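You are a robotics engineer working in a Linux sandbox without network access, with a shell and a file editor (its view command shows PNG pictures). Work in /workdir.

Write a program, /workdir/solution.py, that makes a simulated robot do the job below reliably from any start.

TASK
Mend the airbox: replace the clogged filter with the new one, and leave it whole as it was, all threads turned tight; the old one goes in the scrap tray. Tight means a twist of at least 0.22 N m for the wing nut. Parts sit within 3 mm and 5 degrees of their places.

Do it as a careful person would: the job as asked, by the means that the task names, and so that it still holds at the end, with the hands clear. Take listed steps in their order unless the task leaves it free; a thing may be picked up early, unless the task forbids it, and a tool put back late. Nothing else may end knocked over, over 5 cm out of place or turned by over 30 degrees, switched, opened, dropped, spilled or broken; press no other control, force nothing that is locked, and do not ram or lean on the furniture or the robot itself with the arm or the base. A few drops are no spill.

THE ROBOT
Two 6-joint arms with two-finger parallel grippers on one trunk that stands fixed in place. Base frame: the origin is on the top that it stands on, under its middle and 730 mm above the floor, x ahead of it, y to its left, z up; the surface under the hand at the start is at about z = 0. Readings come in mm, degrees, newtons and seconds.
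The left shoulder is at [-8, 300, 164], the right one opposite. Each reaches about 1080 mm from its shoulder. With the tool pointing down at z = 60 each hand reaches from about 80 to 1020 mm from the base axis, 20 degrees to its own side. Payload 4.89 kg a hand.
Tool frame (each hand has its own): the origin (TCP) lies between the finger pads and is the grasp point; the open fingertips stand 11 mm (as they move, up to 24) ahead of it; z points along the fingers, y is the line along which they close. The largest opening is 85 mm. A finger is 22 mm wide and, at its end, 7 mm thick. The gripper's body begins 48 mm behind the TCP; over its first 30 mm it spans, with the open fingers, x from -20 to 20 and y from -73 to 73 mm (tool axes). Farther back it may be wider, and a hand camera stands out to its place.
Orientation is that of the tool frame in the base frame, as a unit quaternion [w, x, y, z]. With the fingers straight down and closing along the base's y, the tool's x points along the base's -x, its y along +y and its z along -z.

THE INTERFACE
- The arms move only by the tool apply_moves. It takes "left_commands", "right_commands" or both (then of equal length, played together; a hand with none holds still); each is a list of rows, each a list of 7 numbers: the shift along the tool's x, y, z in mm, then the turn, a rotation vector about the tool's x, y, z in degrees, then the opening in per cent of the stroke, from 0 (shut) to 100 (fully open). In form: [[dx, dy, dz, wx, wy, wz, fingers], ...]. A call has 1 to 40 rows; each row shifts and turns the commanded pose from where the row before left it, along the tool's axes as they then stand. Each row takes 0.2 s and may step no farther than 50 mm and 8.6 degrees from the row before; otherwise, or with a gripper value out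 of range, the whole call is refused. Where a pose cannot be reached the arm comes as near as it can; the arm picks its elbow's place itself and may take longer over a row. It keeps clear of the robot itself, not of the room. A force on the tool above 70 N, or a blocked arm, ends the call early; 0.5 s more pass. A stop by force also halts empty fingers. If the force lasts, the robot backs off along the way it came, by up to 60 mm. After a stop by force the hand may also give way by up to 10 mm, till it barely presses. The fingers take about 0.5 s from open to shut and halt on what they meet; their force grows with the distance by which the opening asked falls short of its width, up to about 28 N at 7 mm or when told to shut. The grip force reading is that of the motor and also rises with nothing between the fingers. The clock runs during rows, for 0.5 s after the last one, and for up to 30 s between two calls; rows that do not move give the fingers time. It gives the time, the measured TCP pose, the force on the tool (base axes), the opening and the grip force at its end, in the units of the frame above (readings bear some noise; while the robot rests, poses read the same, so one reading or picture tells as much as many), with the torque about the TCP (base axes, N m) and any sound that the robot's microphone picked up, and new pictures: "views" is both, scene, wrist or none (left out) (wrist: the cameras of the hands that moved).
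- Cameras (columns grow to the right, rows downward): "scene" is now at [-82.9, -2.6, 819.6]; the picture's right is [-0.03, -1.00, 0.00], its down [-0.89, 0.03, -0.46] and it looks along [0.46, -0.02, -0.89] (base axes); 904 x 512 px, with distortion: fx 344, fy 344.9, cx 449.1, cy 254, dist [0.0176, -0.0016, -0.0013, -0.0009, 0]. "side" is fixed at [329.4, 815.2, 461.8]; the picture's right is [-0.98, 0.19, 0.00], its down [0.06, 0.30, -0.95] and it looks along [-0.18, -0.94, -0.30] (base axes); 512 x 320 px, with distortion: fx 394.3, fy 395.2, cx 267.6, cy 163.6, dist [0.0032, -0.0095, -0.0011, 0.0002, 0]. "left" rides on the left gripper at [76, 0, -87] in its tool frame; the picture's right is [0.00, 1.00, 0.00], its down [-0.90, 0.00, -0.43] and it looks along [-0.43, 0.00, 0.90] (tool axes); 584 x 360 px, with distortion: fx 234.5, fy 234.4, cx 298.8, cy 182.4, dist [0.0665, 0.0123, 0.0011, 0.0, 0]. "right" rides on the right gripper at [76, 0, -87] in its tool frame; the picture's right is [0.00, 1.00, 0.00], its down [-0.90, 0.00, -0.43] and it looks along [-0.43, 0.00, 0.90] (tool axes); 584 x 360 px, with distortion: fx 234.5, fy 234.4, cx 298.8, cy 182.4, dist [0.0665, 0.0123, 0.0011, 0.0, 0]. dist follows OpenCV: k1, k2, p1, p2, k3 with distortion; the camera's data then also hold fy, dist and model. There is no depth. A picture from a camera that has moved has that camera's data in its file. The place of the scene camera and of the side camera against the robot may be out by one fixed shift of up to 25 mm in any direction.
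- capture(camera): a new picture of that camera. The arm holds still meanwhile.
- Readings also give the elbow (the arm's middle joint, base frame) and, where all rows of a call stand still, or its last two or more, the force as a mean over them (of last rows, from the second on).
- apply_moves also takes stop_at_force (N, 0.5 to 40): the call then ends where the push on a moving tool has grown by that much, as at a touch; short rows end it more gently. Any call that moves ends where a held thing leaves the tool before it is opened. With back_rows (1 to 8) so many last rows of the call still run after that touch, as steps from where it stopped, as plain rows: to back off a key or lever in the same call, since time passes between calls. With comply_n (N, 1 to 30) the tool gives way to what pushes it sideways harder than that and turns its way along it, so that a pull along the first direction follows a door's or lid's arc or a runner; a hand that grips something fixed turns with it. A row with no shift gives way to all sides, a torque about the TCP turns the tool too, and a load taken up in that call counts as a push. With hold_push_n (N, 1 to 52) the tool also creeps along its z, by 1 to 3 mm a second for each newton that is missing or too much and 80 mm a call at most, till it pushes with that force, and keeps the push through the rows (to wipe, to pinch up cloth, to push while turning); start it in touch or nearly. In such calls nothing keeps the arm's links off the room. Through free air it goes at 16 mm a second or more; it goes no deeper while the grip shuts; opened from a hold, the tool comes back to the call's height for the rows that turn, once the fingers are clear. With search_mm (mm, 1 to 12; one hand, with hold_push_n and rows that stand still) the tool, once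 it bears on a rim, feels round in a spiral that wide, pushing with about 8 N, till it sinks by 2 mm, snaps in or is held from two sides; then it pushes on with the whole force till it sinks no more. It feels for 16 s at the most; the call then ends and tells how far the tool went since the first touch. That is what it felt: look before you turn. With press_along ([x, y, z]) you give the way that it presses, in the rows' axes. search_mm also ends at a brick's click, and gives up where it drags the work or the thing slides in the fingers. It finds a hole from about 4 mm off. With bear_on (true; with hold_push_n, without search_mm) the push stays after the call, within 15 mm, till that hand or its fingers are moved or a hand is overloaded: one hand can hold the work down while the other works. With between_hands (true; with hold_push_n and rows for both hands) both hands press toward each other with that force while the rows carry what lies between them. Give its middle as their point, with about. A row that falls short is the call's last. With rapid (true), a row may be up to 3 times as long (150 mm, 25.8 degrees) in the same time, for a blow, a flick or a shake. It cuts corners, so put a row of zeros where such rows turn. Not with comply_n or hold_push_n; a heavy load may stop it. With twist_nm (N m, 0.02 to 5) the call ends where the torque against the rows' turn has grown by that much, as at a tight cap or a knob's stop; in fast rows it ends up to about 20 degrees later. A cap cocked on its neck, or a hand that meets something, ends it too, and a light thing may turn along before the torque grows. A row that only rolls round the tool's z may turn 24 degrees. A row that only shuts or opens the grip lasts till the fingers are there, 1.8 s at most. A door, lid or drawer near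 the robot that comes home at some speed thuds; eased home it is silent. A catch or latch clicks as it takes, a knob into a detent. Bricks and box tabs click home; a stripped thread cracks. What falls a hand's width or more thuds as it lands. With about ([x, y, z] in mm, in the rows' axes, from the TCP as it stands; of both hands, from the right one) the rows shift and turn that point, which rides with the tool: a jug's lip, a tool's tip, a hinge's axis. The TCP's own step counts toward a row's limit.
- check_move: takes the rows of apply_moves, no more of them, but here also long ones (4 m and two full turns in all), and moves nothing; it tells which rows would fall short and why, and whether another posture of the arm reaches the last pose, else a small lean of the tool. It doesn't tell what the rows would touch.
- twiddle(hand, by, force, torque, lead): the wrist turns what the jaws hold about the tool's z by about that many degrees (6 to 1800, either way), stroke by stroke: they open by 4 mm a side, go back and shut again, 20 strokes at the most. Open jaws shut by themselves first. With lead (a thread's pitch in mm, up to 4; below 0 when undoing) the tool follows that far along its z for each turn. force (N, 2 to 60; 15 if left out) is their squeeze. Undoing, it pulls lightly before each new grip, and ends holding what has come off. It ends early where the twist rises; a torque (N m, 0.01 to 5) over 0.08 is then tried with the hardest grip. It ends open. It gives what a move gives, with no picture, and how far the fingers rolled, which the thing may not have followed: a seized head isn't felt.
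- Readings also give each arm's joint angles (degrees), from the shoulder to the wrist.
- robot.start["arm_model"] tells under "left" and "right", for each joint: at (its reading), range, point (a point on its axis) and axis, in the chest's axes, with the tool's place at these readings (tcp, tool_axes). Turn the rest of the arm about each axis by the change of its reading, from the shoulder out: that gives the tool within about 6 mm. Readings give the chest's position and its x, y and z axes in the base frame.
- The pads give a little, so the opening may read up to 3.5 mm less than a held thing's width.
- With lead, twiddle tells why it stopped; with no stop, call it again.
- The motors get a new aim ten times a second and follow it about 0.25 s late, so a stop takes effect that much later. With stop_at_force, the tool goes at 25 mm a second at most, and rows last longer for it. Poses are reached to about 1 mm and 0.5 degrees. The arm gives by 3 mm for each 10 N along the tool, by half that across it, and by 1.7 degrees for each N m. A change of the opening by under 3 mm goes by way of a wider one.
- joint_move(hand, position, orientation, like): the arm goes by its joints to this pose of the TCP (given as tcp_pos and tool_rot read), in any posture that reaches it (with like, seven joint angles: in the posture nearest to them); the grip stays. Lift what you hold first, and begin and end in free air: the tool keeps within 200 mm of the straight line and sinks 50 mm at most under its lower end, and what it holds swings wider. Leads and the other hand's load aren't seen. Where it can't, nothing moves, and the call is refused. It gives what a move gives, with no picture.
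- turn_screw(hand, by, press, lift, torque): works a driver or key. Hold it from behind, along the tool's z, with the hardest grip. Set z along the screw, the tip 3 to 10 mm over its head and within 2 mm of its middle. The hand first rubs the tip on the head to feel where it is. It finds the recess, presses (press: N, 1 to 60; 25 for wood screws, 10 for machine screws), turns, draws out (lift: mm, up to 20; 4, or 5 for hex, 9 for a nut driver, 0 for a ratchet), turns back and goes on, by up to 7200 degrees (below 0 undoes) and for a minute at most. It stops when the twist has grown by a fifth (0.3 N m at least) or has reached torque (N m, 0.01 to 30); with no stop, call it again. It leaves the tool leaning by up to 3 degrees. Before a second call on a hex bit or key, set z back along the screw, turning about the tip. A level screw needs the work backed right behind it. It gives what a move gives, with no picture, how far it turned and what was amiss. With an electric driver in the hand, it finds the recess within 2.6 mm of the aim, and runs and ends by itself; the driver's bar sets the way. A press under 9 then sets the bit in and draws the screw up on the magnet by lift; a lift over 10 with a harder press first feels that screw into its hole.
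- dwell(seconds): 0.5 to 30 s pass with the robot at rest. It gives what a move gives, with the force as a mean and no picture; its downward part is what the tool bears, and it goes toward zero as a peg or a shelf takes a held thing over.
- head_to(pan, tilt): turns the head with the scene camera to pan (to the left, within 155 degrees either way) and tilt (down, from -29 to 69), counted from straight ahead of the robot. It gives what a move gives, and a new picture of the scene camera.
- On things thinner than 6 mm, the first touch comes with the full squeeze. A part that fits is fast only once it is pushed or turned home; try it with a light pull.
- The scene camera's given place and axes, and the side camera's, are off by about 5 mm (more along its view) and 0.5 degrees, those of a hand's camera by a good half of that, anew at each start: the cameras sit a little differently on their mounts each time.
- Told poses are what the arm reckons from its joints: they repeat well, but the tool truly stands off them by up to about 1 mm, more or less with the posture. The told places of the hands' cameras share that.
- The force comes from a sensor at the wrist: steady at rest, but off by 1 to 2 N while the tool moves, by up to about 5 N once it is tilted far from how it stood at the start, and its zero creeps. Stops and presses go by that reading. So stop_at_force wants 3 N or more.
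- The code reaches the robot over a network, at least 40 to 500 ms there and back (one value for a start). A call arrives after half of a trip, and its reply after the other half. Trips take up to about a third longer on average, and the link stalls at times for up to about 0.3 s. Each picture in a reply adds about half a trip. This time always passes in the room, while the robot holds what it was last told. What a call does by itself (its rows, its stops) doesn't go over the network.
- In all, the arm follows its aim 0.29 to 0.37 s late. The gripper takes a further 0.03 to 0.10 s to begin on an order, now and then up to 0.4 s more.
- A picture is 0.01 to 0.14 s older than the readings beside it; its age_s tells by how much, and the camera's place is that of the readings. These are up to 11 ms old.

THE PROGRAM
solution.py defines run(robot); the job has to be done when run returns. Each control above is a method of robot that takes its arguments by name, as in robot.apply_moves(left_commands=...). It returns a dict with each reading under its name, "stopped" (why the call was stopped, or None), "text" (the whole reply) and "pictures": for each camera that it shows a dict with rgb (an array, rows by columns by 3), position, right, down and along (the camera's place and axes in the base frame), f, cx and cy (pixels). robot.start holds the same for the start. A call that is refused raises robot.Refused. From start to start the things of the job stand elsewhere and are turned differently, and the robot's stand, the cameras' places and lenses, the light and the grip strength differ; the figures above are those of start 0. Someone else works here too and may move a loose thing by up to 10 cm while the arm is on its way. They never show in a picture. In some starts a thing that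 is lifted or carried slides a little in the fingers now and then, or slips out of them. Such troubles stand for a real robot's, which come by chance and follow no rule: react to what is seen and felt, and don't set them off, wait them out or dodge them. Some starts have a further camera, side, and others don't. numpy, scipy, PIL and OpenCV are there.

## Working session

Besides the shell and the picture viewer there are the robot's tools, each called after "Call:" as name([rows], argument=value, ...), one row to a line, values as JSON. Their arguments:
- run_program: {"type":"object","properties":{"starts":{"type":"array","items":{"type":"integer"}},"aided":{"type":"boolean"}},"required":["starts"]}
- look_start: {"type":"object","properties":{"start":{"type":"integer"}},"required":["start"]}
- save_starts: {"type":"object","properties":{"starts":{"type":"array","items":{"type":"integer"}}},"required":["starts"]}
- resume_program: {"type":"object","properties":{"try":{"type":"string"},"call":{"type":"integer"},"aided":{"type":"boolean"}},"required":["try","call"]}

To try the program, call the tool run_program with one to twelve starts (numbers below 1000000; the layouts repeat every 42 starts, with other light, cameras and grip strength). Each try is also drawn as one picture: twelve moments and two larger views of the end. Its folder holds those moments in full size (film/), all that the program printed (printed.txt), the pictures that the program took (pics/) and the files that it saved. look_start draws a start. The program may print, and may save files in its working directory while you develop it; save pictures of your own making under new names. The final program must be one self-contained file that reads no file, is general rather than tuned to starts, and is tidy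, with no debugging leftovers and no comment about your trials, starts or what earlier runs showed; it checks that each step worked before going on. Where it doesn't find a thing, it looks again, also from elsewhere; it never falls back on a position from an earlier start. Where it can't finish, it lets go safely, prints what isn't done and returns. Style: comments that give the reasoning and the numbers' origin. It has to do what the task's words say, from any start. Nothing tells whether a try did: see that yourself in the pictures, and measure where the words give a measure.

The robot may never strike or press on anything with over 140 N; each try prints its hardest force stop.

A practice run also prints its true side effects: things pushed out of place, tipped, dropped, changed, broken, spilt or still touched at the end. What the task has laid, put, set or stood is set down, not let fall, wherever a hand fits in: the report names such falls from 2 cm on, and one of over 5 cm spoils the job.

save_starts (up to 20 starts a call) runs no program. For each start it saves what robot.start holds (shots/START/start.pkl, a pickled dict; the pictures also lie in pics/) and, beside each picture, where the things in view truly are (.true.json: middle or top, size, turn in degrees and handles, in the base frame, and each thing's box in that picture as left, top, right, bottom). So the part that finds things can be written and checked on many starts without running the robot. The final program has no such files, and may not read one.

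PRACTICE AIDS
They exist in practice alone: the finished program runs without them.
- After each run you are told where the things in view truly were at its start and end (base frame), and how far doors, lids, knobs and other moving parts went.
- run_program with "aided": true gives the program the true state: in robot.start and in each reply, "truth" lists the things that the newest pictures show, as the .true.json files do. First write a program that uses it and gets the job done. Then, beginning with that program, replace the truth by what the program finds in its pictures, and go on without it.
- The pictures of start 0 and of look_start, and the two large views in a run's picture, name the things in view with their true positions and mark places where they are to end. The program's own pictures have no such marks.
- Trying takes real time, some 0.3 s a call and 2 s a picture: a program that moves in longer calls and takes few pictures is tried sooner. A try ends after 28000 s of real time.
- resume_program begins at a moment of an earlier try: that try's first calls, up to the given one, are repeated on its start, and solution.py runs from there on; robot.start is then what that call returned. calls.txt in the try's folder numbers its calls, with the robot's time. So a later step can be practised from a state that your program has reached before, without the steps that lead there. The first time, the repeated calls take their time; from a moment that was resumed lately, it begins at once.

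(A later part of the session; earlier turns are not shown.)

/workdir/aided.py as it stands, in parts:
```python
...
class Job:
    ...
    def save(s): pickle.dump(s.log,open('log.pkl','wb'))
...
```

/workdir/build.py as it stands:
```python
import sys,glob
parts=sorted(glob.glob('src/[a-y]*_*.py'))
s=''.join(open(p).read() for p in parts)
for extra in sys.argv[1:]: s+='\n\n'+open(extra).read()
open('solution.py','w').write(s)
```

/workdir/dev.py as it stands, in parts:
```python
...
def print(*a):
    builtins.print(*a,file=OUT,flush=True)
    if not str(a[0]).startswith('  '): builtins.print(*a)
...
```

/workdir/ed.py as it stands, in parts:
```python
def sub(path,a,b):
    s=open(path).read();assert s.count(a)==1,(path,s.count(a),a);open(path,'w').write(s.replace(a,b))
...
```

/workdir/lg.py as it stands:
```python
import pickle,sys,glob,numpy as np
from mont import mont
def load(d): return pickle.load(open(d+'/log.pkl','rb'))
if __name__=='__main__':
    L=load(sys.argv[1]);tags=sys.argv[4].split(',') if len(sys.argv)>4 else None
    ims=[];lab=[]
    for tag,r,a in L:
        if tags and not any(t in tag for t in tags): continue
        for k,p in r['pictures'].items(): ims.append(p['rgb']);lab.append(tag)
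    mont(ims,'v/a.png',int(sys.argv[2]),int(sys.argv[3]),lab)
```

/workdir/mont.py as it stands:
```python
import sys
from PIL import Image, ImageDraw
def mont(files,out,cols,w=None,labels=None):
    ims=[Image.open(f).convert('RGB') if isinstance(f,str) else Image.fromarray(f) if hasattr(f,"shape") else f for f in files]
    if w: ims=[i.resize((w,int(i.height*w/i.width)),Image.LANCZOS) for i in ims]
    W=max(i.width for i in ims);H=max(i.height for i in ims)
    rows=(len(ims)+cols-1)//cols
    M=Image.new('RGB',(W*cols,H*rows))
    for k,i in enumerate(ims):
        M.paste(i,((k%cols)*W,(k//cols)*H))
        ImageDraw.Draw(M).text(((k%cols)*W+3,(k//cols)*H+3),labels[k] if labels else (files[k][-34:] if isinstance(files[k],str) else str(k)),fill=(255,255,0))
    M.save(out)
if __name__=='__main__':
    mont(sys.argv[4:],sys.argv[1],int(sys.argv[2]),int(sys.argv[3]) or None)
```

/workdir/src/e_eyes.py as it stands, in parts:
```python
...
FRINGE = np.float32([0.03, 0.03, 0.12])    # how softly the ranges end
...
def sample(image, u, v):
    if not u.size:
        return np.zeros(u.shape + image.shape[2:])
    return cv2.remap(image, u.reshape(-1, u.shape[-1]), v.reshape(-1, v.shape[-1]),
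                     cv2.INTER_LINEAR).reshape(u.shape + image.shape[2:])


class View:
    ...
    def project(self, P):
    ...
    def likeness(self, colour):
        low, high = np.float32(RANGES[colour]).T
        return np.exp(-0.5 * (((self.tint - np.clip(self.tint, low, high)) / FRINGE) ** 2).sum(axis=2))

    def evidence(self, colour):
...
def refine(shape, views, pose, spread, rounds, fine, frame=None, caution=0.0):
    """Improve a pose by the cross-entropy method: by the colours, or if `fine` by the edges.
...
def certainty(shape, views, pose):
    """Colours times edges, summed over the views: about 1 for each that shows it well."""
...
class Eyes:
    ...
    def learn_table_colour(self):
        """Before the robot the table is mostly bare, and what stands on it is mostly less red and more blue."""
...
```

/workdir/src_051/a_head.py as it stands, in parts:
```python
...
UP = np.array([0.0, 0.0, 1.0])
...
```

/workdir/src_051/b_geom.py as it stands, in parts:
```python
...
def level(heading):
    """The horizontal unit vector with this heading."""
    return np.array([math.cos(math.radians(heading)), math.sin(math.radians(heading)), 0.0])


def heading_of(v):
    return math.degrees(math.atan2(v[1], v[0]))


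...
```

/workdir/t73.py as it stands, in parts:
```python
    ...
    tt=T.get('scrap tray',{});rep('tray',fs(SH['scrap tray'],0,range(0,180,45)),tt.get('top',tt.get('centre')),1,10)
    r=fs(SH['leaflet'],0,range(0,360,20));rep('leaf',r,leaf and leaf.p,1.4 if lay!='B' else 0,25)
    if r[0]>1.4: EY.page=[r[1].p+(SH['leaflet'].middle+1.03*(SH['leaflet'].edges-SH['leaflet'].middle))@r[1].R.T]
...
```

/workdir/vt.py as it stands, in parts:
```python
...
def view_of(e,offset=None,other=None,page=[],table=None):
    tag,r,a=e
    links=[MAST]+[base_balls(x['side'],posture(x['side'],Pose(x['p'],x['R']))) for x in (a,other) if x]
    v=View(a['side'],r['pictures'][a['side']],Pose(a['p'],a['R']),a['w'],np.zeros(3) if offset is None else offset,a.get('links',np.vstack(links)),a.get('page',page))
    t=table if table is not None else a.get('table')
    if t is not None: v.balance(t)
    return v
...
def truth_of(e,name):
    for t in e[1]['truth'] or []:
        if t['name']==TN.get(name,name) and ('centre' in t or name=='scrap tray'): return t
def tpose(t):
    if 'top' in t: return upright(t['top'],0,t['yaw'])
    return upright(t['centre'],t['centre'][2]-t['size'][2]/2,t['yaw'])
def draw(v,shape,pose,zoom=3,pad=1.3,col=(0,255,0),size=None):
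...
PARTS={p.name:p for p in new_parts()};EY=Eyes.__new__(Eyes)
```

View /workdir/v/a.png

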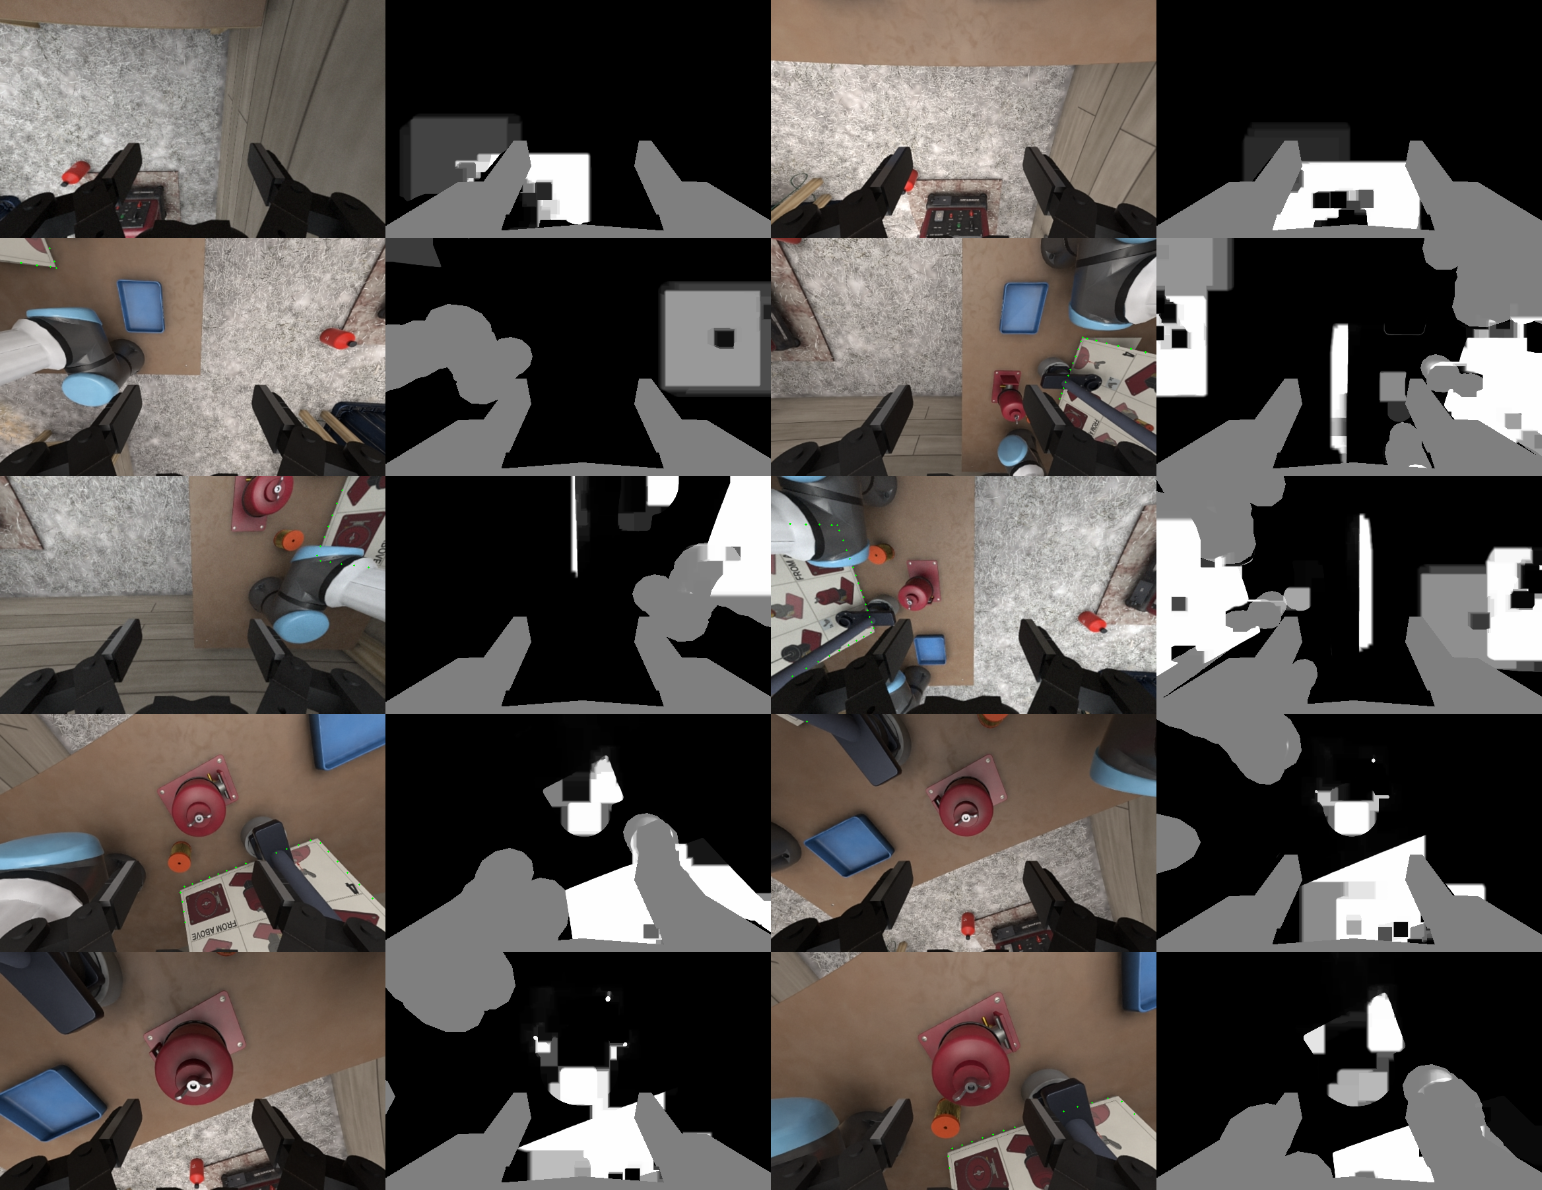

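```bash
cd /workdir && cat > t78.py <<'E'
# close views: certainty of the part looked at, with the new table tint
from vt import *
k=int(sys.argv[1]);res=[]
for r in sorted(glob.glob('runs/04[89]_start*')+glob.glob('runs/054_start*'))[k::2]:
    if not glob.glob(r+'/log.pkl'): continue
    L=load(r);EY.page=[];EY.table_tints={}
    EY.overview=[view_of((e[0],e[1],{**e[2],'table':None})) for e in L[:6]];EY.learn_table_colour()
    for i,e in enumerate(L):
        if not e[0].startswith('has_moved'): continue
        name=e[0].split('/')[0][10:];t=truth_of(e,name)
        if not t or t.get('tilt',0)>5 or name=='wing nut': continue
        part=PARTS[name];pose=tpose(t);row=[]
        for table in (e[2].get('table'),EY.table_tints[e[2]['side']]):
            v=view_of(e,e[2]['offset'],table=table);p,_=refine(part.shape,[v],pose,(1.5,1.5,1.5),15,fine=True,caution=.002);row.append(certainty(part.shape,[v],p))
        res.append((name,r[5:],i,*row))
pickle.dump(res,open(f'res{k}.pkl','wb'))
E
(OMP_NUM_THREADS=1 python3 t78.py 0 > o0.txt 2>&1 &) ; OMP_NUM_THREADS=1 python3 t78.py 1; sleep 15; cat o0.txt; python3 - <<'E'
import pickle,numpy as np
R=pickle.load(open('/workdir/res0.pkl','rb'))+pickle.load(open('/workdir/res1.pkl','rb'))
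for name in sorted({r[0] for r in R}):
    a=np.array([r[3:] for r in R if r[0]==name]);print(name,len(a),'old',np.percentile(a[:,0],(0,5,25,50)).round(2),'new',np.percentile(a[:,1],(0,5,25,50)).round(2))
    print('   ',[(r[1],r[2],round(r[3],2),round(r[4],2)) for r in R if r[0]==name and min(r[3:])<.3 and abs(r[3]-r[4])>.08][:12])
E
```

```text
clogged filter 41 old [-0.16 -0.13  0.55  0.77] new [-0.01  0.18  0.66  0.88]
    [('054_start2037', 18, np.float64(-0.12), np.float64(0.86)), ('054_start2037', 23, np.float64(-0.13), np.float64(0.89)), ('054_start2037', 24, np.float64(-0.11), np.float64(0.61)), ('054_start2037', 29, np.float64(-0.16), np.float64(0.92)), ('054_start2037', 30, np.float64(-0.11), np.float64(0.58)), ('054_start2037', 33, np.float64(-0.13), np.float64(0.92))]
cover 148 old [0.56 0.8  0.99 1.13] new [0.56 0.8  1.02 1.13]
    []
new filter 119 old [0.41 0.9  1.01 1.08] new [0.88 0.92 1.02 1.08]
    []
```

```bash
cd /workdir && python3 - <<'E'
import pickle,numpy as np
R=pickle.load(open('/workdir/res0.pkl','rb'))+pickle.load(open('/workdir/res1.pkl','rb'))
print([(r[1],r[2],round(float(r[3]),2),round(float(r[4]),2)) for r in R if r[4]<.55])
E
sed -i 's/1.4 if lay/1.4 if lay/; s/leaf and leaf.p/(leaf and leaf.p) if n%42!=37 else None/' t73.py
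(OMP_NUM_THREADS=1 timeout 570 python3 t73.py 0 2 > o0.txt 2>&1 &) ; OMP_NUM_THREADS=1 timeout 570 python3 t73.py 1 2 > o1.txt 2>&1; sleep 5; cat o0.txt o1.txt | sort -n | grep -E '!!'; for c in 4 6 10; do cat o0.txt o1.txt | awk -v c=$c '{split($c,a,"/");print a[1]}' | sort -n | head -5 | xargs; done; cat o0.txt o1.txt | wc -l
```

```text
[('049_start16', 18, 0.55, 0.54), ('049_start81', 21, 0.25, 0.25), ('049_start81', 22, -0.01, -0.01), ('049_start81', 27, 0.18, 0.18), ('049_start81', 28, -0.01, -0.01)]
37 C cover 1.27/9!! tray 3.34/1 leaf 4.23/nan new 3.70/3 table [160   0   3  10]
2050 A cover 1.34/3 tray 2.04/3 leaf 5.83/2 new 2.14/7!! table [ 20   0 -20  20]
0.73 0.84 0.87 0.90 0.95
2.04 2.14 2.17 2.19 2.30
0.93 1.18 1.56 1.67 1.72
94
```

```bash
cd /workdir && cat > t79.py <<'E'
from vt import *
L=load('runs/049_start81');ims=[]
EY.page=[];EY.table_tints={};EY.overview=[view_of((e[0],e[1],{**e[2],'table':None})) for e in L[:6]];EY.learn_table_colour()
for i in (21,22,27,28):
    e=L[i];t=truth_of(e,'clogged filter');print(i,e[0],t)
    v=view_of(e,e[2]['offset'],table=EY.table_tints[e[2]['side']]);ims.append(draw(v,PARTS['clogged filter'].shape,tpose(t)))
mont(ims,'v/a.png',4)
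E
OMP_NUM_THREADS=1 python3 t79.py | cut -c1-250
```

```text
21 has_moved clogged filter/take clogged filter {'name': 'clogged filter', 'centre': [286.0, 44.0, 33.0], 'size': [53.0, 56.0, 66.0], 'yaw': 70.0, 'tilt': 0, 'foot_top_z': [0.0, 66.0]}
22 has_moved clogged filter/take clogged filter {'name': 'clogged filter', 'centre': [286.0, 44.0, 33.0], 'size': [53.0, 56.0, 66.0], 'yaw': 70.0, 'tilt': 0, 'foot_top_z': [0.0, 66.0]}
27 has_moved clogged filter/take clogged filter {'name': 'clogged filter', 'centre': [286.0, 44.0, 33.0], 'size': [53.0, 56.0, 66.0], 'yaw': 70.0, 'tilt': 0, 'foot_top_z': [0.0, 66.0]}
28 has_moved clogged filter/take clogged filter {'name': 'clogged filter', 'centre': [286.0, 44.0, 33.0], 'size': [53.0, 56.0, 66.0], 'yaw': 70.0, 'tilt': 0, 'foot_top_z': [0.0, 66.0]}
```

View /workdir/v/a.png

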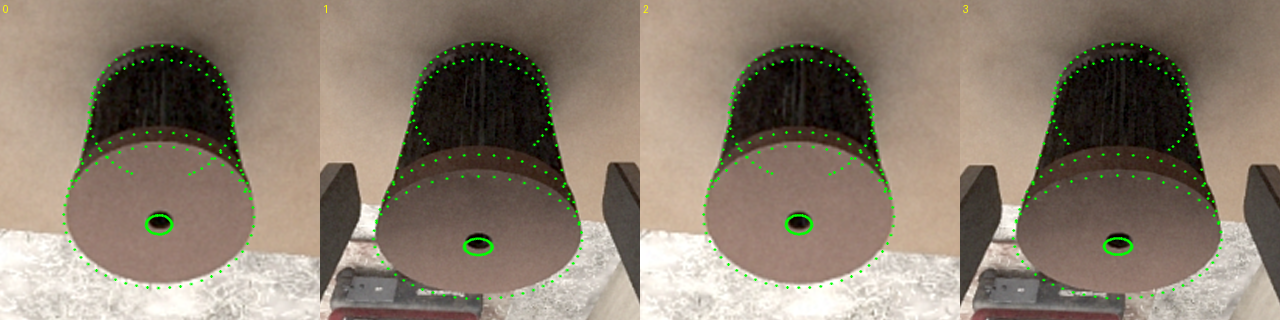

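```bash
cd /workdir && cat > t80.py <<'E'
from vt import *
res=[]
for r in sorted(glob.glob('runs/04[16789]_start*')+glob.glob('runs/054_start*')):
    if not glob.glob(r+'/log.pkl'): continue
    L=load(r);EY.page=[];EY.table_tints={}
    try: EY.overview=[view_of((e[0],e[1],{**e[2],'table':None})) for e in L[:6]];EY.learn_table_colour()
    except Exception as x: print(r,x);continue
    for i,e in enumerate(L):
        if not e[0].startswith(('has_moved clogged','regard clogged')): continue
        t=truth_of(e,'clogged filter')
        if not t or t.get('tilt',0)>5: continue
        pose=tpose(t);v=view_of(e,e[2].get('offset'),table=EY.table_tints[e[2]['side']])
        def take(P):
            u,w=v.project(P);ok=sample(v.open,u[None],w[None])[0]>.99
            return np.median(sample(v.tint,u[None],w[None])[0][ok],axis=0) if ok.sum()>5 else np.full(3,np.nan)
        d=v.position-pose.p
        res.append((int(r[5:8]),int(r.split('start')[1]),i,e[0][0]=='h',*take(pose.p+np.array([q*level(h)+66*UP for q in(10,15,20) for h in range(0,360,30)])),*take(pose.p+np.array([27*level(heading_of(d)+h)+z*UP for z in(20,30,40) for h in range(-40,41,10)]))))
res=np.array(res);np.save('cap.npy',res);np.set_printoptions(precision=3)
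for kind in (1,0):
    o=res[res[:,3]==kind];print(kind,len(o))
    for q in (0,1,5,25,50,75,95,99,100): print(' ',q,np.nanpercentile(o[:,4:],q,axis=0))
print(res[(res[:,0]==49)&(res[:,1]==81)][:,2:])
E
OMP_NUM_THREADS=1 python3 t80.py
```

```text
1 73
  0 [ 0.011  0.034 -0.65  -0.213  0.043 -2.479]
  1 [ 0.034  0.036 -0.646 -0.208  0.05  -2.389]
  5 [ 0.053  0.038 -0.617 -0.197  0.108 -2.219]
  25 [ 0.067  0.045 -0.481 -0.179  0.153 -2.047]
  50 [ 0.075  0.053 -0.45  -0.161  0.176 -1.904]
  75 [ 0.082  0.061 -0.376 -0.148  0.215 -1.349]
  95 [ 0.09   0.08  -0.252 -0.077  0.245 -1.039]
  99 [ 0.093  0.093 -0.201  0.03   0.254 -1.008]
  100 [ 0.094  0.1   -0.188  0.064  0.269 -0.997]
0 164
  0 [ 0.007  0.042 -1.011 -0.172 -0.054 -2.225]
  1 [ 0.017  0.045 -0.981 -0.166 -0.005 -1.955]
  5 [ 0.027  0.054 -0.917 -0.156  0.025 -1.88 ]
  25 [ 0.041  0.063 -0.823 -0.142  0.063 -1.649]
  50 [ 0.047  0.069 -0.728 -0.121  0.104 -1.278]
  75 [ 0.055  0.078 -0.659 -0.084  0.127 -1.099]
  95 [ 0.061  0.093 -0.493 -0.048  0.143 -0.833]
  99 [ 0.073  0.103 -0.371 -0.024  0.147 -0.771]
  100 [ 0.075  0.108 -0.243  0.03   0.149 -0.674]
[[15.     0.     0.032  0.092 -0.383 -0.098  0.1   -1.417]
 [16.     0.     0.071  0.058 -0.537 -0.08   0.07  -1.519]
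 [21.     1.     0.092  0.045 -0.291  0.016  0.043 -2.479]
 [22.     1.     0.069  0.057 -0.382  0.006  0.053 -2.306]
 [27.     1.     0.088  0.045 -0.297  0.064  0.058 -2.353]
 [28.     1.     0.072  0.058 -0.361 -0.02   0.069 -2.243]
 [29.     0.     0.057  0.067 -0.533  0.03   0.052 -2.225]
 [30.     0.     0.049  0.081 -0.468 -0.071  0.104 -1.864]
 [31.     1.     0.082  0.056 -0.252 -0.18   0.245 -2.047]]
```

```bash
cd /workdir && python3 - <<'E'
from ed import *
sub(e,'''        return np.exp(-0.5 * (((self.tint - np.clip(self.tint, low, high)) / FRINGE) ** 2).sum(axis=2))
''','''        fringe = FRINGE * np.maximum(1, -3 * self.tint[..., 2:] - 3.5)     # near black, a tint is mostly noise
        return np.exp(-0.5 * (((self.tint - np.clip(self.tint, low, high)) / fringe) ** 2).sum(axis=2))
''')
E
(OMP_NUM_THREADS=1 python3 t78.py 0 > o0.txt 2>&1 &) ; OMP_NUM_THREADS=1 python3 t78.py 1; sleep 15; cat o0.txt; python3 - <<'E'
import pickle,numpy as np
R=pickle.load(open('/workdir/res0.pkl','rb'))+pickle.load(open('/workdir/res1.pkl','rb'))
for name in sorted({r[0] for r in R}):
    a=np.array([r[3:] for r in R if r[0]==name]);print(name,len(a),'new',np.percentile(a[:,1],(0,5,25,50)).round(2))
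print([(r[1],r[2],round(float(r[4]),2)) for r in R if r[4]<.6])
E
sed -n 268,356p src/f_job.py
```

```text
clogged filter 41 new [0.34 0.61 0.83 0.98]
cover 148 new [0.56 0.8  1.02 1.13]
new filter 119 new [0.88 0.92 1.02 1.08]
[('048_start27', 39, 0.56), ('049_start81', 22, 0.36), ('049_start81', 28, 0.34)]
            tool = compose(pose, pinch_pose(pinch, yaw, lean))
            joints, slant = posture(arm.side, tool), 180 - tilt_of(tool)
            if joints.sound and slant < SLANT and abs(tool.R[2, 1]) < 0.3 + 0.4 * (pose.p[2] > 70):
                cost = 0.02 * abs(joints.roll) + 0.3 * max(abs(lean), slant)
                if tilt_of(pose) > FALLEN:         # with other leans, wrist or camera would meet the table
                    cost += AWKWARD * (part is not self.nut and not -60 <= lean <= 30)     # as it is stood up
                elif part.lean is not None:
                    cost += 3 * abs(lean - part.lean)
                found.append((cost, tool))
        # A large fallen part may lean on something, and the model's balls are some 6 mm larger than the hand.
        least, ranked = 3 if part is self.nut else -6 * (tilt_of(pose) > 8), []
        for cost, tool in sorted(found, key=lambda item: item[0]):
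            if sum(merit > ROOM + 8 - cost for merit, _ in ranked) >= 4:
                break
            room = min(arm.clearance(backed_off(tool, d), obstacles, pinch.width + 24) for d in (0, HOVER))
            ranked.append((min(room, ROOM + 8) - cost - 1000 * (room < least), tool))
        return sorted(ranked, key=lambda item: -item[0])

    def ways(self, part):
        """(pinch, poses to try it at): the proper one and, as the part may lie hemmed in, one just to move it."""
        pose = part.pose
        proper = part.pinch_at(pose), [pose]
        if part is self.nut and not self.on_stud(part):
            spare = ANYHOW, [upright(p, p[2]) for p in self.on_ground(grid(part.shape.middle_at(pose), 7, 7))]
        elif part is self.nut or tilt_of(pose) < FALLEN:
            return [proper]
        else:
            spare = part.overturned_pinch, [pose if part is self.cover else end_for_end(pose)]
        return [spare, proper] if part.misses > 2 else [proper, spare]

    def approach(self, part, stack):
        """Bring the open hand over the part. Gives the pinch and the tool pose that grips it."""
        arm, obstacles = self.arm, self.obstacles(part, *stack, "tray")
        for pinch, poses in self.ways(part):
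            arm.opening = min(STROKE, pinch.width + 24)
            options = [option for pose in poses for option in self.grasps(part, pose, obstacles, pinch)]
            for merit, tool in sorted(options, key=lambda option: -option[0])[:8]:
                if merit > -500 and arm.try_travel(backed_off(tool, HOVER), self.obstacles(), [tool, raised(tool, 40)]):
                    return pinch, tool
        raise Trouble("there is no way to it")

    def take(self, part):
        if part is self.nut and self.on_stud(part) and tilt_of(part.pose) < 10:
            return self.unscrew()
        arm = self.arm
        for slack in 0.5 * np.arange(8):       # so that views which disagree do not send the hand to and fro
            self.make_way(part)
            stack = self.stack() if self.on_stud(part) else []
            pinch, tool = self.approach(part, stack)
            if not stack and self.has_moved(part, slack):
                continue
            arm.settle(backed_off(tool, 32))
            if arm.feel(tool, 4.0, 5.0):
                raise Trouble("the fingers met something on their way down")
            if not stack and self.has_moved(part, slack):
                arm.shift(backed_off(arm.aim, HOVER))
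                continue
            arm.settle(tool)
            self.close_on(part, pinch)
            self.lift(part)
            return self.regard(part)
        raise Trouble("it does not keep still")

    def close_on(self, part, pinch):
        arm = self.arm
        x, _, z = compose(inverse(arm.pose), part.pose).p      # across them, the pads draw it into place
        grip = Pose(np.array([x, pinch.beside, z]), arm.aim.R.T @ part.pose.R)
        arm.set_fingers(0.0)
        misfit = abs(arm.width - pinch.width) > 5.5        # the pads give 3.5 mm, and facets take 2 more
        if arm.width < EMPTY or misfit and pinch is not ANYHOW:
            raise Trouble(f"the fingers shut to {arm.width} mm instead of {pinch.width}")
        if self.on_stud(part):             # aim where the stud has drawn the hand, so that it does not bind
            arm.shift(Pose(at_height(arm.pose.p, arm.aim.p[2]), arm.aim.R))
        self.hold(part, grip)
        part.misses = 0

    def hold(self, part, grip):
        """Note how the part is held, or with None that it is not."""
        if part.pose:
            self.taken_as = part.pose.R
        self.grip, part.pose = grip, None
        self.arm.load = carried(grip, part.outline()) if grip else np.zeros((0, 4))

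    def lift(self, part):
        """Raise the held part straight up, off the stud if it is over it."""
        foot = self.held_at().p
        rise = (OVER_STUD if apart(foot, self.stud) < part.radius + 10 else 40) - foot[2]
        if self.arm.feel(raised(self.arm.aim, max(rise, 15.0)), 5.0, 8.0):
            raise Trouble("it is caught")
```

```bash
cd /workdir && python3 build.py && python3 lint.py; cp solution.py final_055.py && rm -rf src_055 && cp -r src src_055; rm -f survey.pkl; df -h . | tail -1
```

```text
unused def run
1695 lines
/dev/vda        252G   13G   69G  16% /
```

Call:
run_program(starts=[3045,3042,3034,3061,3062,3047,3052,3063,3027,3065,3051,3041])

```text
start 3045: the program ran to its end; ended at 671 s after 327 calls; force stops 0; side effects: none; picture: runs/055_start3045/film.png
truly, at the start (base frame, mm): new filter middle [83.0, -275.0, 33.0], turned -83.0 degrees; airbox cover middle [130.0, -100.0, 121.0], turned -90.0 degrees; wing nut middle [130.0, -100.0, 174.0], turned -90.0 degrees; scrap tray top [140.0, 230.0, 4.0], turned -90.0 degrees; leaflet middle [358.0, -2.0, 133.0], turned -85.0 degrees
truly, at the end (base frame, mm): new filter middle [130.0, -101.0, 111.0], turned -61.0 degrees; airbox cover middle [131.0, -100.0, 121.0], turned -67.0 degrees; wing nut middle [130.0, -100.0, 173.0], turned -97.0 degrees; clogged filter middle [140.0, 230.0, 37.0], turned 118.0 degrees; scrap tray top [140.0, 230.0, 4.0], turned -90.0 degrees; leaflet middle [358.0, -2.0, 133.0], turned -85.0 degrees; scrap tray middle [140.0, 230.0, 15.0], turned -90.0 degrees
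cover: it slipped out of the fingers
The wing nut is tightened to 0.44 N m.
The airbox is mended.

start 3042: the program ran to its end; ended at 635 s after 298 calls; force stops 0; side effects: none; picture: runs/055_start3042/film.png
truly, at the start (base frame, mm): new filter middle [237.0, -342.0, 33.0], turned 132.0 degrees; airbox cover middle [130.0, -100.0, 121.0], turned -90.0 degrees; wing nut middle [130.0, -100.0, 174.0], turned -90.0 degrees; scrap tray top [140.0, 230.0, 4.0], turned -90.0 degrees; leaflet middle [340.0, 12.0, 133.0], turned -92.0 degrees
truly, at the end (base frame, mm): new filter middle [130.0, -100.0, 111.0], turned 132.0 degrees; airbox cover middle [131.0, -100.0, 121.0], turned -90.0 degrees; wing nut middle [130.0, -100.0, 173.0], turned -97.0 degrees; clogged filter middle [141.0, 230.0, 37.0], turned 119.0 degrees; scrap tray top [140.0, 230.0, 4.0], turned -90.0 degrees; leaflet middle [340.0, 12.0, 133.0], turned -92.0 degrees; scrap tray middle [140.0, 230.0, 15.0], turned -90.0 degrees
The wing nut is tightened to 0.44 N m.
The airbox is mended.

start 3034: the program ran to its end; ended at 607 s after 309 calls; force stops 0; side effects: none; picture: runs/055_start3034/film.png
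truly, at the start (base frame, mm): new filter middle [159.0, -280.0, 33.0], turned 37.0 degrees; airbox cover middle [130.0, -100.0, 121.0], turned -90.0 degrees; wing nut middle [130.0, -100.0, 174.0], turned -90.0 degrees; scrap tray top [140.0, 230.0, 4.0], turned -90.0 degrees; leaflet middle [388.0, 7.0, 133.0], turned -87.0 degrees
truly, at the end (base frame, mm): new filter middle [130.0, -101.0, 111.0], turned 38.0 degrees; airbox cover middle [131.0, -100.0, 121.0], turned -91.0 degrees; wing nut middle [130.0, -100.0, 173.0], turned -101.0 degrees; clogged filter middle [143.0, 227.0, 37.0], turned 119.0 degrees; scrap tray top [140.0, 230.0, 4.0], turned -90.0 degrees; leaflet middle [388.0, 7.0, 133.0], turned -87.0 degrees; scrap tray middle [140.0, 230.0, 15.0], turned -90.0 degrees
The wing nut is tightened to 0.50 N m.
The airbox is mended.

start 3061: the program ran to its end; ended at 570 s after 302 calls; force stops 0; side effects: none; picture: runs/055_start3061/film.png
truly, at the start (base frame, mm): new filter middle [506.0, -3.0, 33.0], turned 179.0 degrees; airbox cover middle [370.0, 0.0, 121.0], turned 90.0 degrees; wing nut middle [370.0, 0.0, 174.0], turned 90.0 degrees; scrap tray top [360.0, -330.0, 4.0], turned 90.0 degrees; scrap tray middle [360.0, -330.0, 15.0], turned 90.0 degrees
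truly, at the end (base frame, mm): new filter middle [371.0, 0.0, 111.0], turned 179.0 degrees; airbox cover middle [371.0, 0.0, 121.0], turned 90.0 degrees; wing nut middle [370.0, 0.0, 173.0], turned 8.0 degrees; clogged filter middle [359.0, -330.0, 37.0], turned -120.0 degrees; scrap tray top [360.0, -330.0, 4.0], turned 90.0 degrees; leaflet middle [173.0, 71.0, 133.0], turned 90.0 degrees; scrap tray middle [360.0, -330.0, 15.0], turned 90.0 degrees
The wing nut is tightened to 0.48 N m.
The airbox is mended.

start 3062: the program ran to its end; ended at 651 s after 364 calls; force stops 0; side effects: none; picture: runs/055_start3062/film.png
truly, at the start (base frame, mm): new filter middle [47.0, -278.0, 33.0], turned -138.0 degrees; airbox cover middle [130.0, -100.0, 121.0], turned -90.0 degrees; wing nut middle [130.0, -100.0, 174.0], turned -90.0 degrees; scrap tray top [140.0, 230.0, 4.0], turned -90.0 degrees; leaflet middle [391.0, -26.0, 133.0], turned -79.0 degrees
truly, at the end (base frame, mm): new filter middle [130.0, -99.0, 111.0], turned -136.0 degrees; airbox cover middle [131.0, -100.0, 121.0], turned -72.0 degrees; wing nut middle [130.0, -100.0, 173.0], turned -99.0 degrees; clogged filter middle [140.0, 226.0, 37.0], turned 117.0 degrees; leaflet middle [391.0, -26.0, 133.0], turned -79.0 degrees; scrap tray middle [140.0, 230.0, 15.0], turned -90.0 degrees
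cover: it slipped out of the fingers
cover: it slipped out of the fingers
The wing nut is tightened to 0.53 N m.
The airbox is mended.

start 3047: the program ran to its end; ended at 763 s after 466 calls; force stops 0; side effects: none; picture: runs/055_start3047/film.png
truly, at the start (base frame, mm): new filter middle [51.0, 213.0, 33.0], turned -18.0 degrees; airbox cover middle [170.0, 100.0, 121.0], turned 90.0 degrees; wing nut middle [170.0, 100.0, 174.0], turned 90.0 degrees; scrap tray top [160.0, -230.0, 4.0], turned 90.0 degrees
truly, at the end (base frame, mm): new filter middle [170.0, 100.0, 111.0], turned -2.0 degrees; airbox cover middle [170.0, 100.0, 121.0], turned 90.0 degrees; wing nut middle [170.0, 100.0, 173.0], turned 35.0 degrees; clogged filter middle [159.0, -228.0, 37.0], turned -64.0 degrees; scrap tray top [160.0, -230.0, 4.0], turned 90.0 degrees; leaflet middle [-175.0, 80.0, 133.0], turned 90.0 degrees; scrap tray middle [160.0, -230.0, 15.0], turned 90.0 degrees
new filter: it slipped out of the fingers
new filter: it needs a better grip
new filter: it does not keep still
new filter: it needs a better grip
The wing nut is tightened to 0.42 N m.
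The airbox is mended.

start 3052: the program ran to its end; ended at 621 s after 322 calls; force stops 0; side effects: none; picture: runs/055_start3052/film.png
truly, at the start (base frame, mm): new filter middle [149.0, 219.0, 33.0], turned 15.0 degrees; airbox cover middle [170.0, 100.0, 121.0], turned 90.0 degrees; wing nut middle [170.0, 100.0, 174.0], turned 90.0 degrees; scrap tray top [160.0, -230.0, 4.0], turned 90.0 degrees
truly, at the end (base frame, mm): new filter middle [171.0, 100.0, 111.0], turned 14.0 degrees; airbox cover middle [170.0, 99.0, 121.0], turned 90.0 degrees; wing nut middle [170.0, 100.0, 173.0], turned 37.0 degrees; clogged filter middle [156.0, -226.0, 37.0], turned -30.0 degrees; scrap tray top [160.0, -230.0, 4.0], turned 90.0 degrees; leaflet middle [-190.0, 73.0, 133.0], turned 92.0 degrees; scrap tray middle [160.0, -230.0, 15.0], turned 90.0 degrees
cover: it slipped out of the fingers
The wing nut is tightened to 0.48 N m.
The airbox is mended.

start 3063: the program ran to its end; ended at 702 s after 345 calls; force stops 0; side effects: none; picture: runs/055_start3063/film.png
truly, at the start (base frame, mm): new filter middle [242.0, 292.0, 33.0], turned -179.0 degrees; airbox cover middle [170.0, 100.0, 121.0], turned 90.0 degrees; wing nut middle [170.0, 100.0, 174.0], turned 90.0 degrees; scrap tray top [160.0, -230.0, 4.0], turned 90.0 degrees
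truly, at the end (base frame, mm): new filter middle [170.0, 101.0, 111.0], turned -180.0 degrees; airbox cover middle [170.0, 101.0, 121.0], turned 90.0 degrees; wing nut middle [170.0, 100.0, 173.0], turned 33.0 degrees; clogged filter middle [176.0, -213.0, 37.0], turned 42.0 degrees; scrap tray top [160.0, -230.0, 4.0], turned 90.0 degrees; leaflet middle [-176.0, 98.0, 133.0], turned 84.0 degrees; scrap tray middle [160.0, -230.0, 15.0], turned 90.0 degrees
clogged filter: it slipped out of the fingers
The wing nut is tightened to 0.44 N m.
The airbox is mended.

start 3027: the program ran to its end; ended at 652 s after 306 calls; force stops 0; side effects: none; picture: runs/055_start3027/film.png
truly, at the start (base frame, mm): new filter middle [275.0, 251.0, 33.0], turned 131.0 degrees; airbox cover middle [170.0, 100.0, 121.0], turned 90.0 degrees; wing nut middle [170.0, 100.0, 174.0], turned 90.0 degrees; scrap tray top [160.0, -230.0, 4.0], turned 90.0 degrees
truly, at the end (base frame, mm): new filter middle [170.0, 100.0, 111.0], turned 131.0 degrees; airbox cover middle [170.0, 99.0, 121.0], turned 90.0 degrees; wing nut middle [170.0, 100.0, 173.0], turned 44.0 degrees; clogged filter middle [160.0, -227.0, 37.0], turned -34.0 degrees; scrap tray top [160.0, -230.0, 4.0], turned 90.0 degrees; leaflet middle [-181.0, 146.0, 133.0], turned 93.0 degrees; scrap tray middle [160.0, -230.0, 15.0], turned 90.0 degrees
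The wing nut is tightened to 0.44 N m.
The airbox is mended.

start 3065: the program ran to its end; ended at 561 s after 289 calls; force stops 0; side effects: none; picture: runs/055_start3065/film.png
truly, at the start (base frame, mm): new filter middle [14.0, -159.0, 33.0], turned 5.0 degrees; airbox cover middle [130.0, -100.0, 121.0], turned -90.0 degrees; wing nut middle [130.0, -100.0, 174.0], turned -90.0 degrees; scrap tray top [140.0, 230.0, 4.0], turned -90.0 degrees; leaflet middle [356.0, -27.0, 133.0], turned -89.0 degrees
truly, at the end (base frame, mm): new filter middle [130.0, -100.0, 111.0], turned 4.0 degrees; airbox cover middle [130.0, -101.0, 121.0], turned -90.0 degrees; wing nut middle [130.0, -100.0, 173.0], turned -102.0 degrees; clogged filter middle [143.0, 230.0, 37.0], turned 118.0 degrees; scrap tray top [140.0, 230.0, 4.0], turned -90.0 degrees; leaflet middle [356.0, -27.0, 133.0], turned -89.0 degrees; scrap tray middle [140.0, 230.0, 15.0], turned -90.0 degrees
The wing nut is tightened to 0.52 N m.
The airbox is mended.

start 3051: the program ran to its end; ended at 546 s after 302 calls; force stops 0; side effects: none; picture: runs/055_start3051/film.png
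truly, at the start (base frame, mm): new filter middle [132.0, -289.0, 33.0], turned 101.0 degrees; airbox cover middle [130.0, -100.0, 121.0], turned -90.0 degrees; wing nut middle [130.0, -100.0, 174.0], turned -90.0 degrees; scrap tray top [140.0, 230.0, 4.0], turned -90.0 degrees; leaflet middle [375.0, 20.0, 133.0], turned -100.0 degrees
truly, at the end (base frame, mm): new filter middle [130.0, -100.0, 111.0], turned 102.0 degrees; airbox cover middle [131.0, -100.0, 121.0], turned -90.0 degrees; wing nut middle [130.0, -100.0, 173.0], turned -97.0 degrees; clogged filter middle [142.0, 228.0, 37.0], turned 119.0 degrees; scrap tray top [140.0, 230.0, 4.0], turned -90.0 degrees; leaflet middle [375.0, 20.0, 133.0], turned -100.0 degrees; scrap tray middle [140.0, 230.0, 15.0], turned -90.0 degrees
The wing nut is tightened to 0.42 N m.
The airbox is mended.

start 3041: the program ran to its end; ended at 606 s after 306 calls; force stops 0; side effects: none; picture: runs/055_start3041/film.png
truly, at the start (base frame, mm): new filter middle [381.0, 193.0, 33.0], turned 7.0 degrees; airbox cover middle [370.0, 0.0, 121.0], turned 90.0 degrees; wing nut middle [370.0, 0.0, 174.0], turned 90.0 degrees; scrap tray top [360.0, -330.0, 4.0], turned 90.0 degrees; leaflet middle [171.0, 83.0, 133.0], turned 87.0 degrees
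truly, at the end (base frame, mm): new filter middle [370.0, 0.0, 111.0], turned 6.0 degrees; airbox cover middle [370.0, 0.0, 121.0], turned 90.0 degrees; wing nut middle [370.0, 0.0, 173.0], turned 9.0 degrees; clogged filter middle [358.0, -331.0, 37.0], turned -120.0 degrees; scrap tray top [360.0, -330.0, 4.0], turned 90.0 degrees; leaflet middle [171.0, 83.0, 133.0], turned 87.0 degrees; scrap tray middle [360.0, -330.0, 15.0], turned 90.0 degrees
The wing nut is tightened to 0.44 N m.
The airbox is mended.
```

View /workdir/runs/055_start3047/film.png

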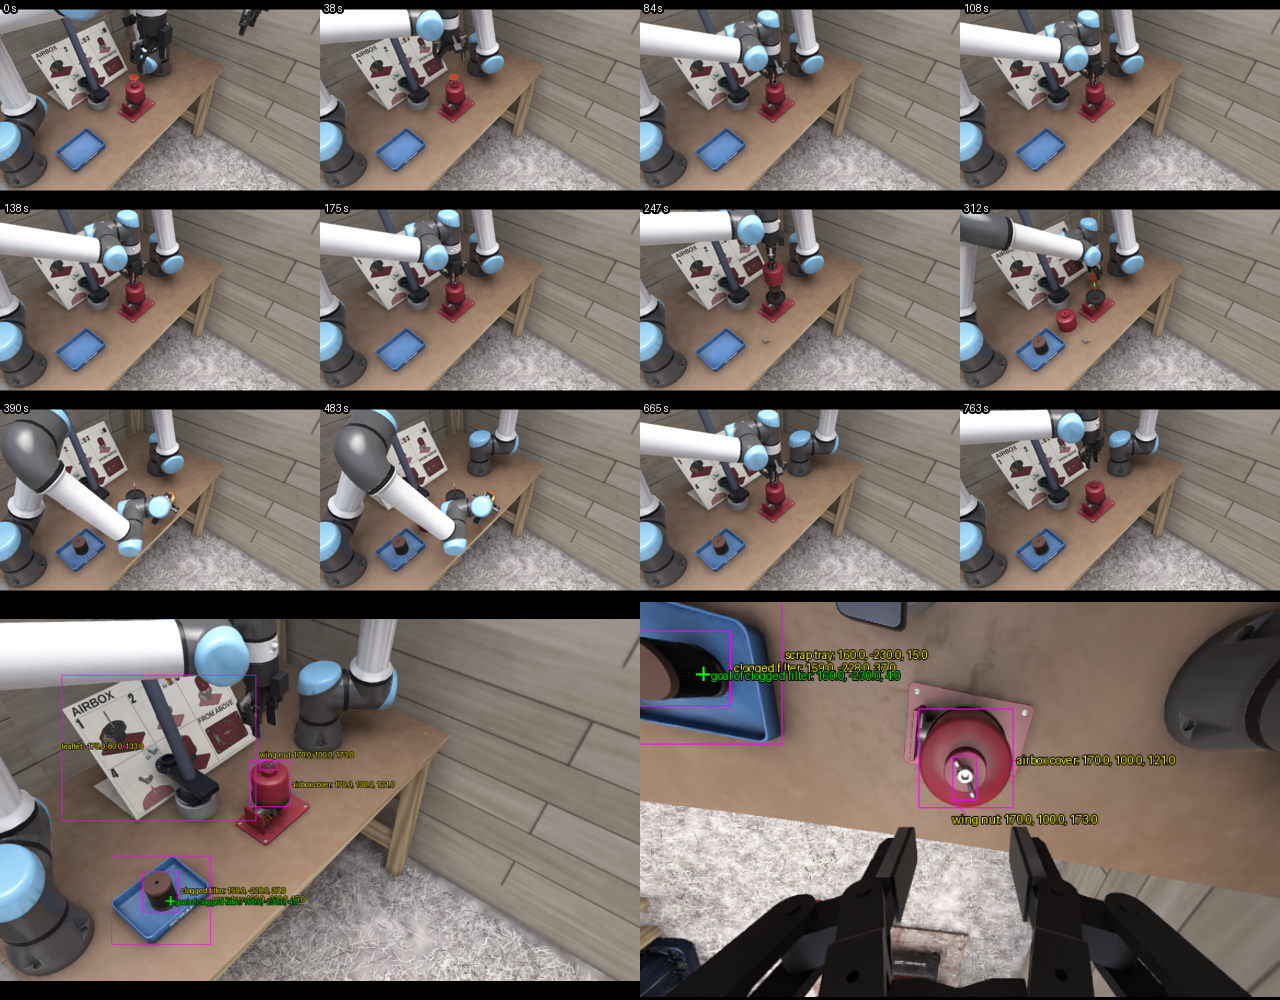

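View /workdir/runs/055_start3063/film.png

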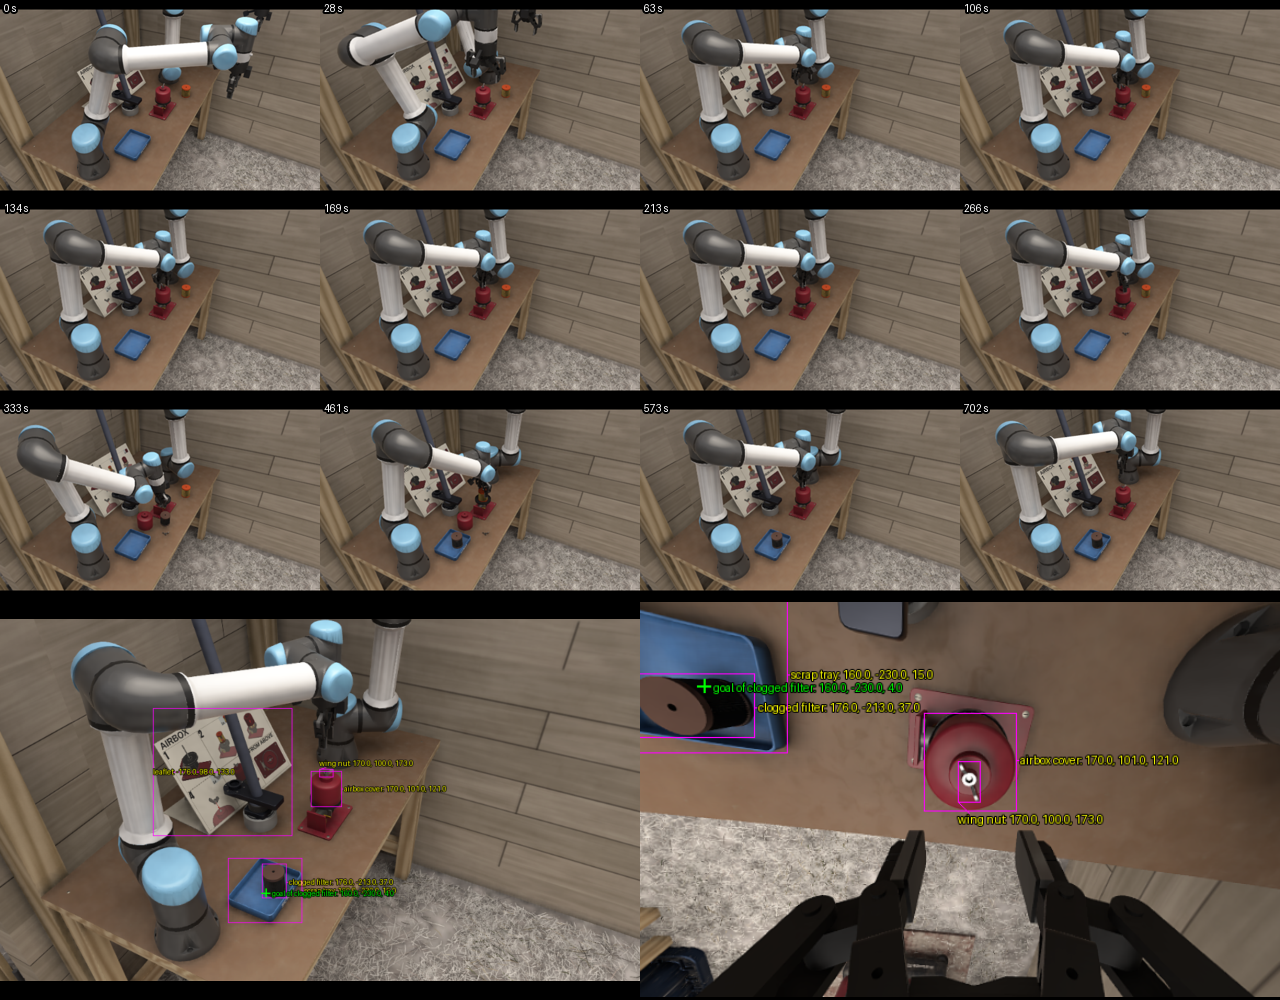

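```bash
cd /workdir; grep -c . runs/055_start3047/calls.txt; head -c 1500 runs/055_start3047/calls.txt; ls runs/055_start3047
```

```text
466
1 0.2 s check_move
2 4.0 s apply_moves
3 4.1 s capture
4 4.2 s check_move
5 11.5 s apply_moves
6 11.6 s capture
7 11.7 s check_move
8 16.0 s apply_moves
9 16.1 s capture
10 16.2 s check_move
11 23.5 s apply_moves
12 23.5 s capture
13 26.7 s check_move
14 30.4 s apply_moves
15 33.5 s apply_moves
16 33.6 s check_move
17 38.2 s apply_moves
18 38.3 s capture
19 38.5 s check_move
20 45.7 s apply_moves
21 45.8 s capture
22 45.9 s check_move
23 47.4 s apply_moves
24 47.5 s capture
25 47.6 s check_move
26 54.9 s apply_moves
27 55.0 s capture
28 58.3 s check_move
29 66.9 s apply_moves
30 68.6 s apply_moves
31 69.6 s apply_moves
32 70.9 s apply_moves
33 72.1 s apply_moves
34 74.2 s apply_moves
35 75.3 s apply_moves
36 76.5 s apply_moves
37 78.4 s apply_moves
38 79.8 s apply_moves
39 80.7 s apply_moves
40 84.1 s apply_moves
41 85.6 s apply_moves
42 86.4 s apply_moves
43 88.1 s apply_moves
44 90.3 s apply_moves
45 91.4 s apply_moves
46 93.2 s apply_moves
47 96.3 s apply_moves
48 97.7 s apply_moves
49 98.6 s apply_moves
50 100.2 s apply_moves
51 102.7 s apply_moves
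52 103.8 s apply_moves
53 105.0 s apply_moves
54 106.3 s apply_moves
55 108.1 s apply_moves
56 111.2 s apply_moves
57 112.6 s apply_moves
58 113.7 s apply_moves
59 115.3 s apply_moves
60 117.6 s apply_moves
61 118.6 s apply_moves
62 119.9 s apply_moves
63 121.1 s apply_moves
64 122.4 s apply_moves
65 123.6 s apply_moves
66 125.3 s apply_moves
67 128.2 s apply_moves
68 129.6 s apply_moves
69 130.5 s apply_moves
70 132.2 s apply_calls.txt
film
film.png
pics
printed.txt
solution.py
```

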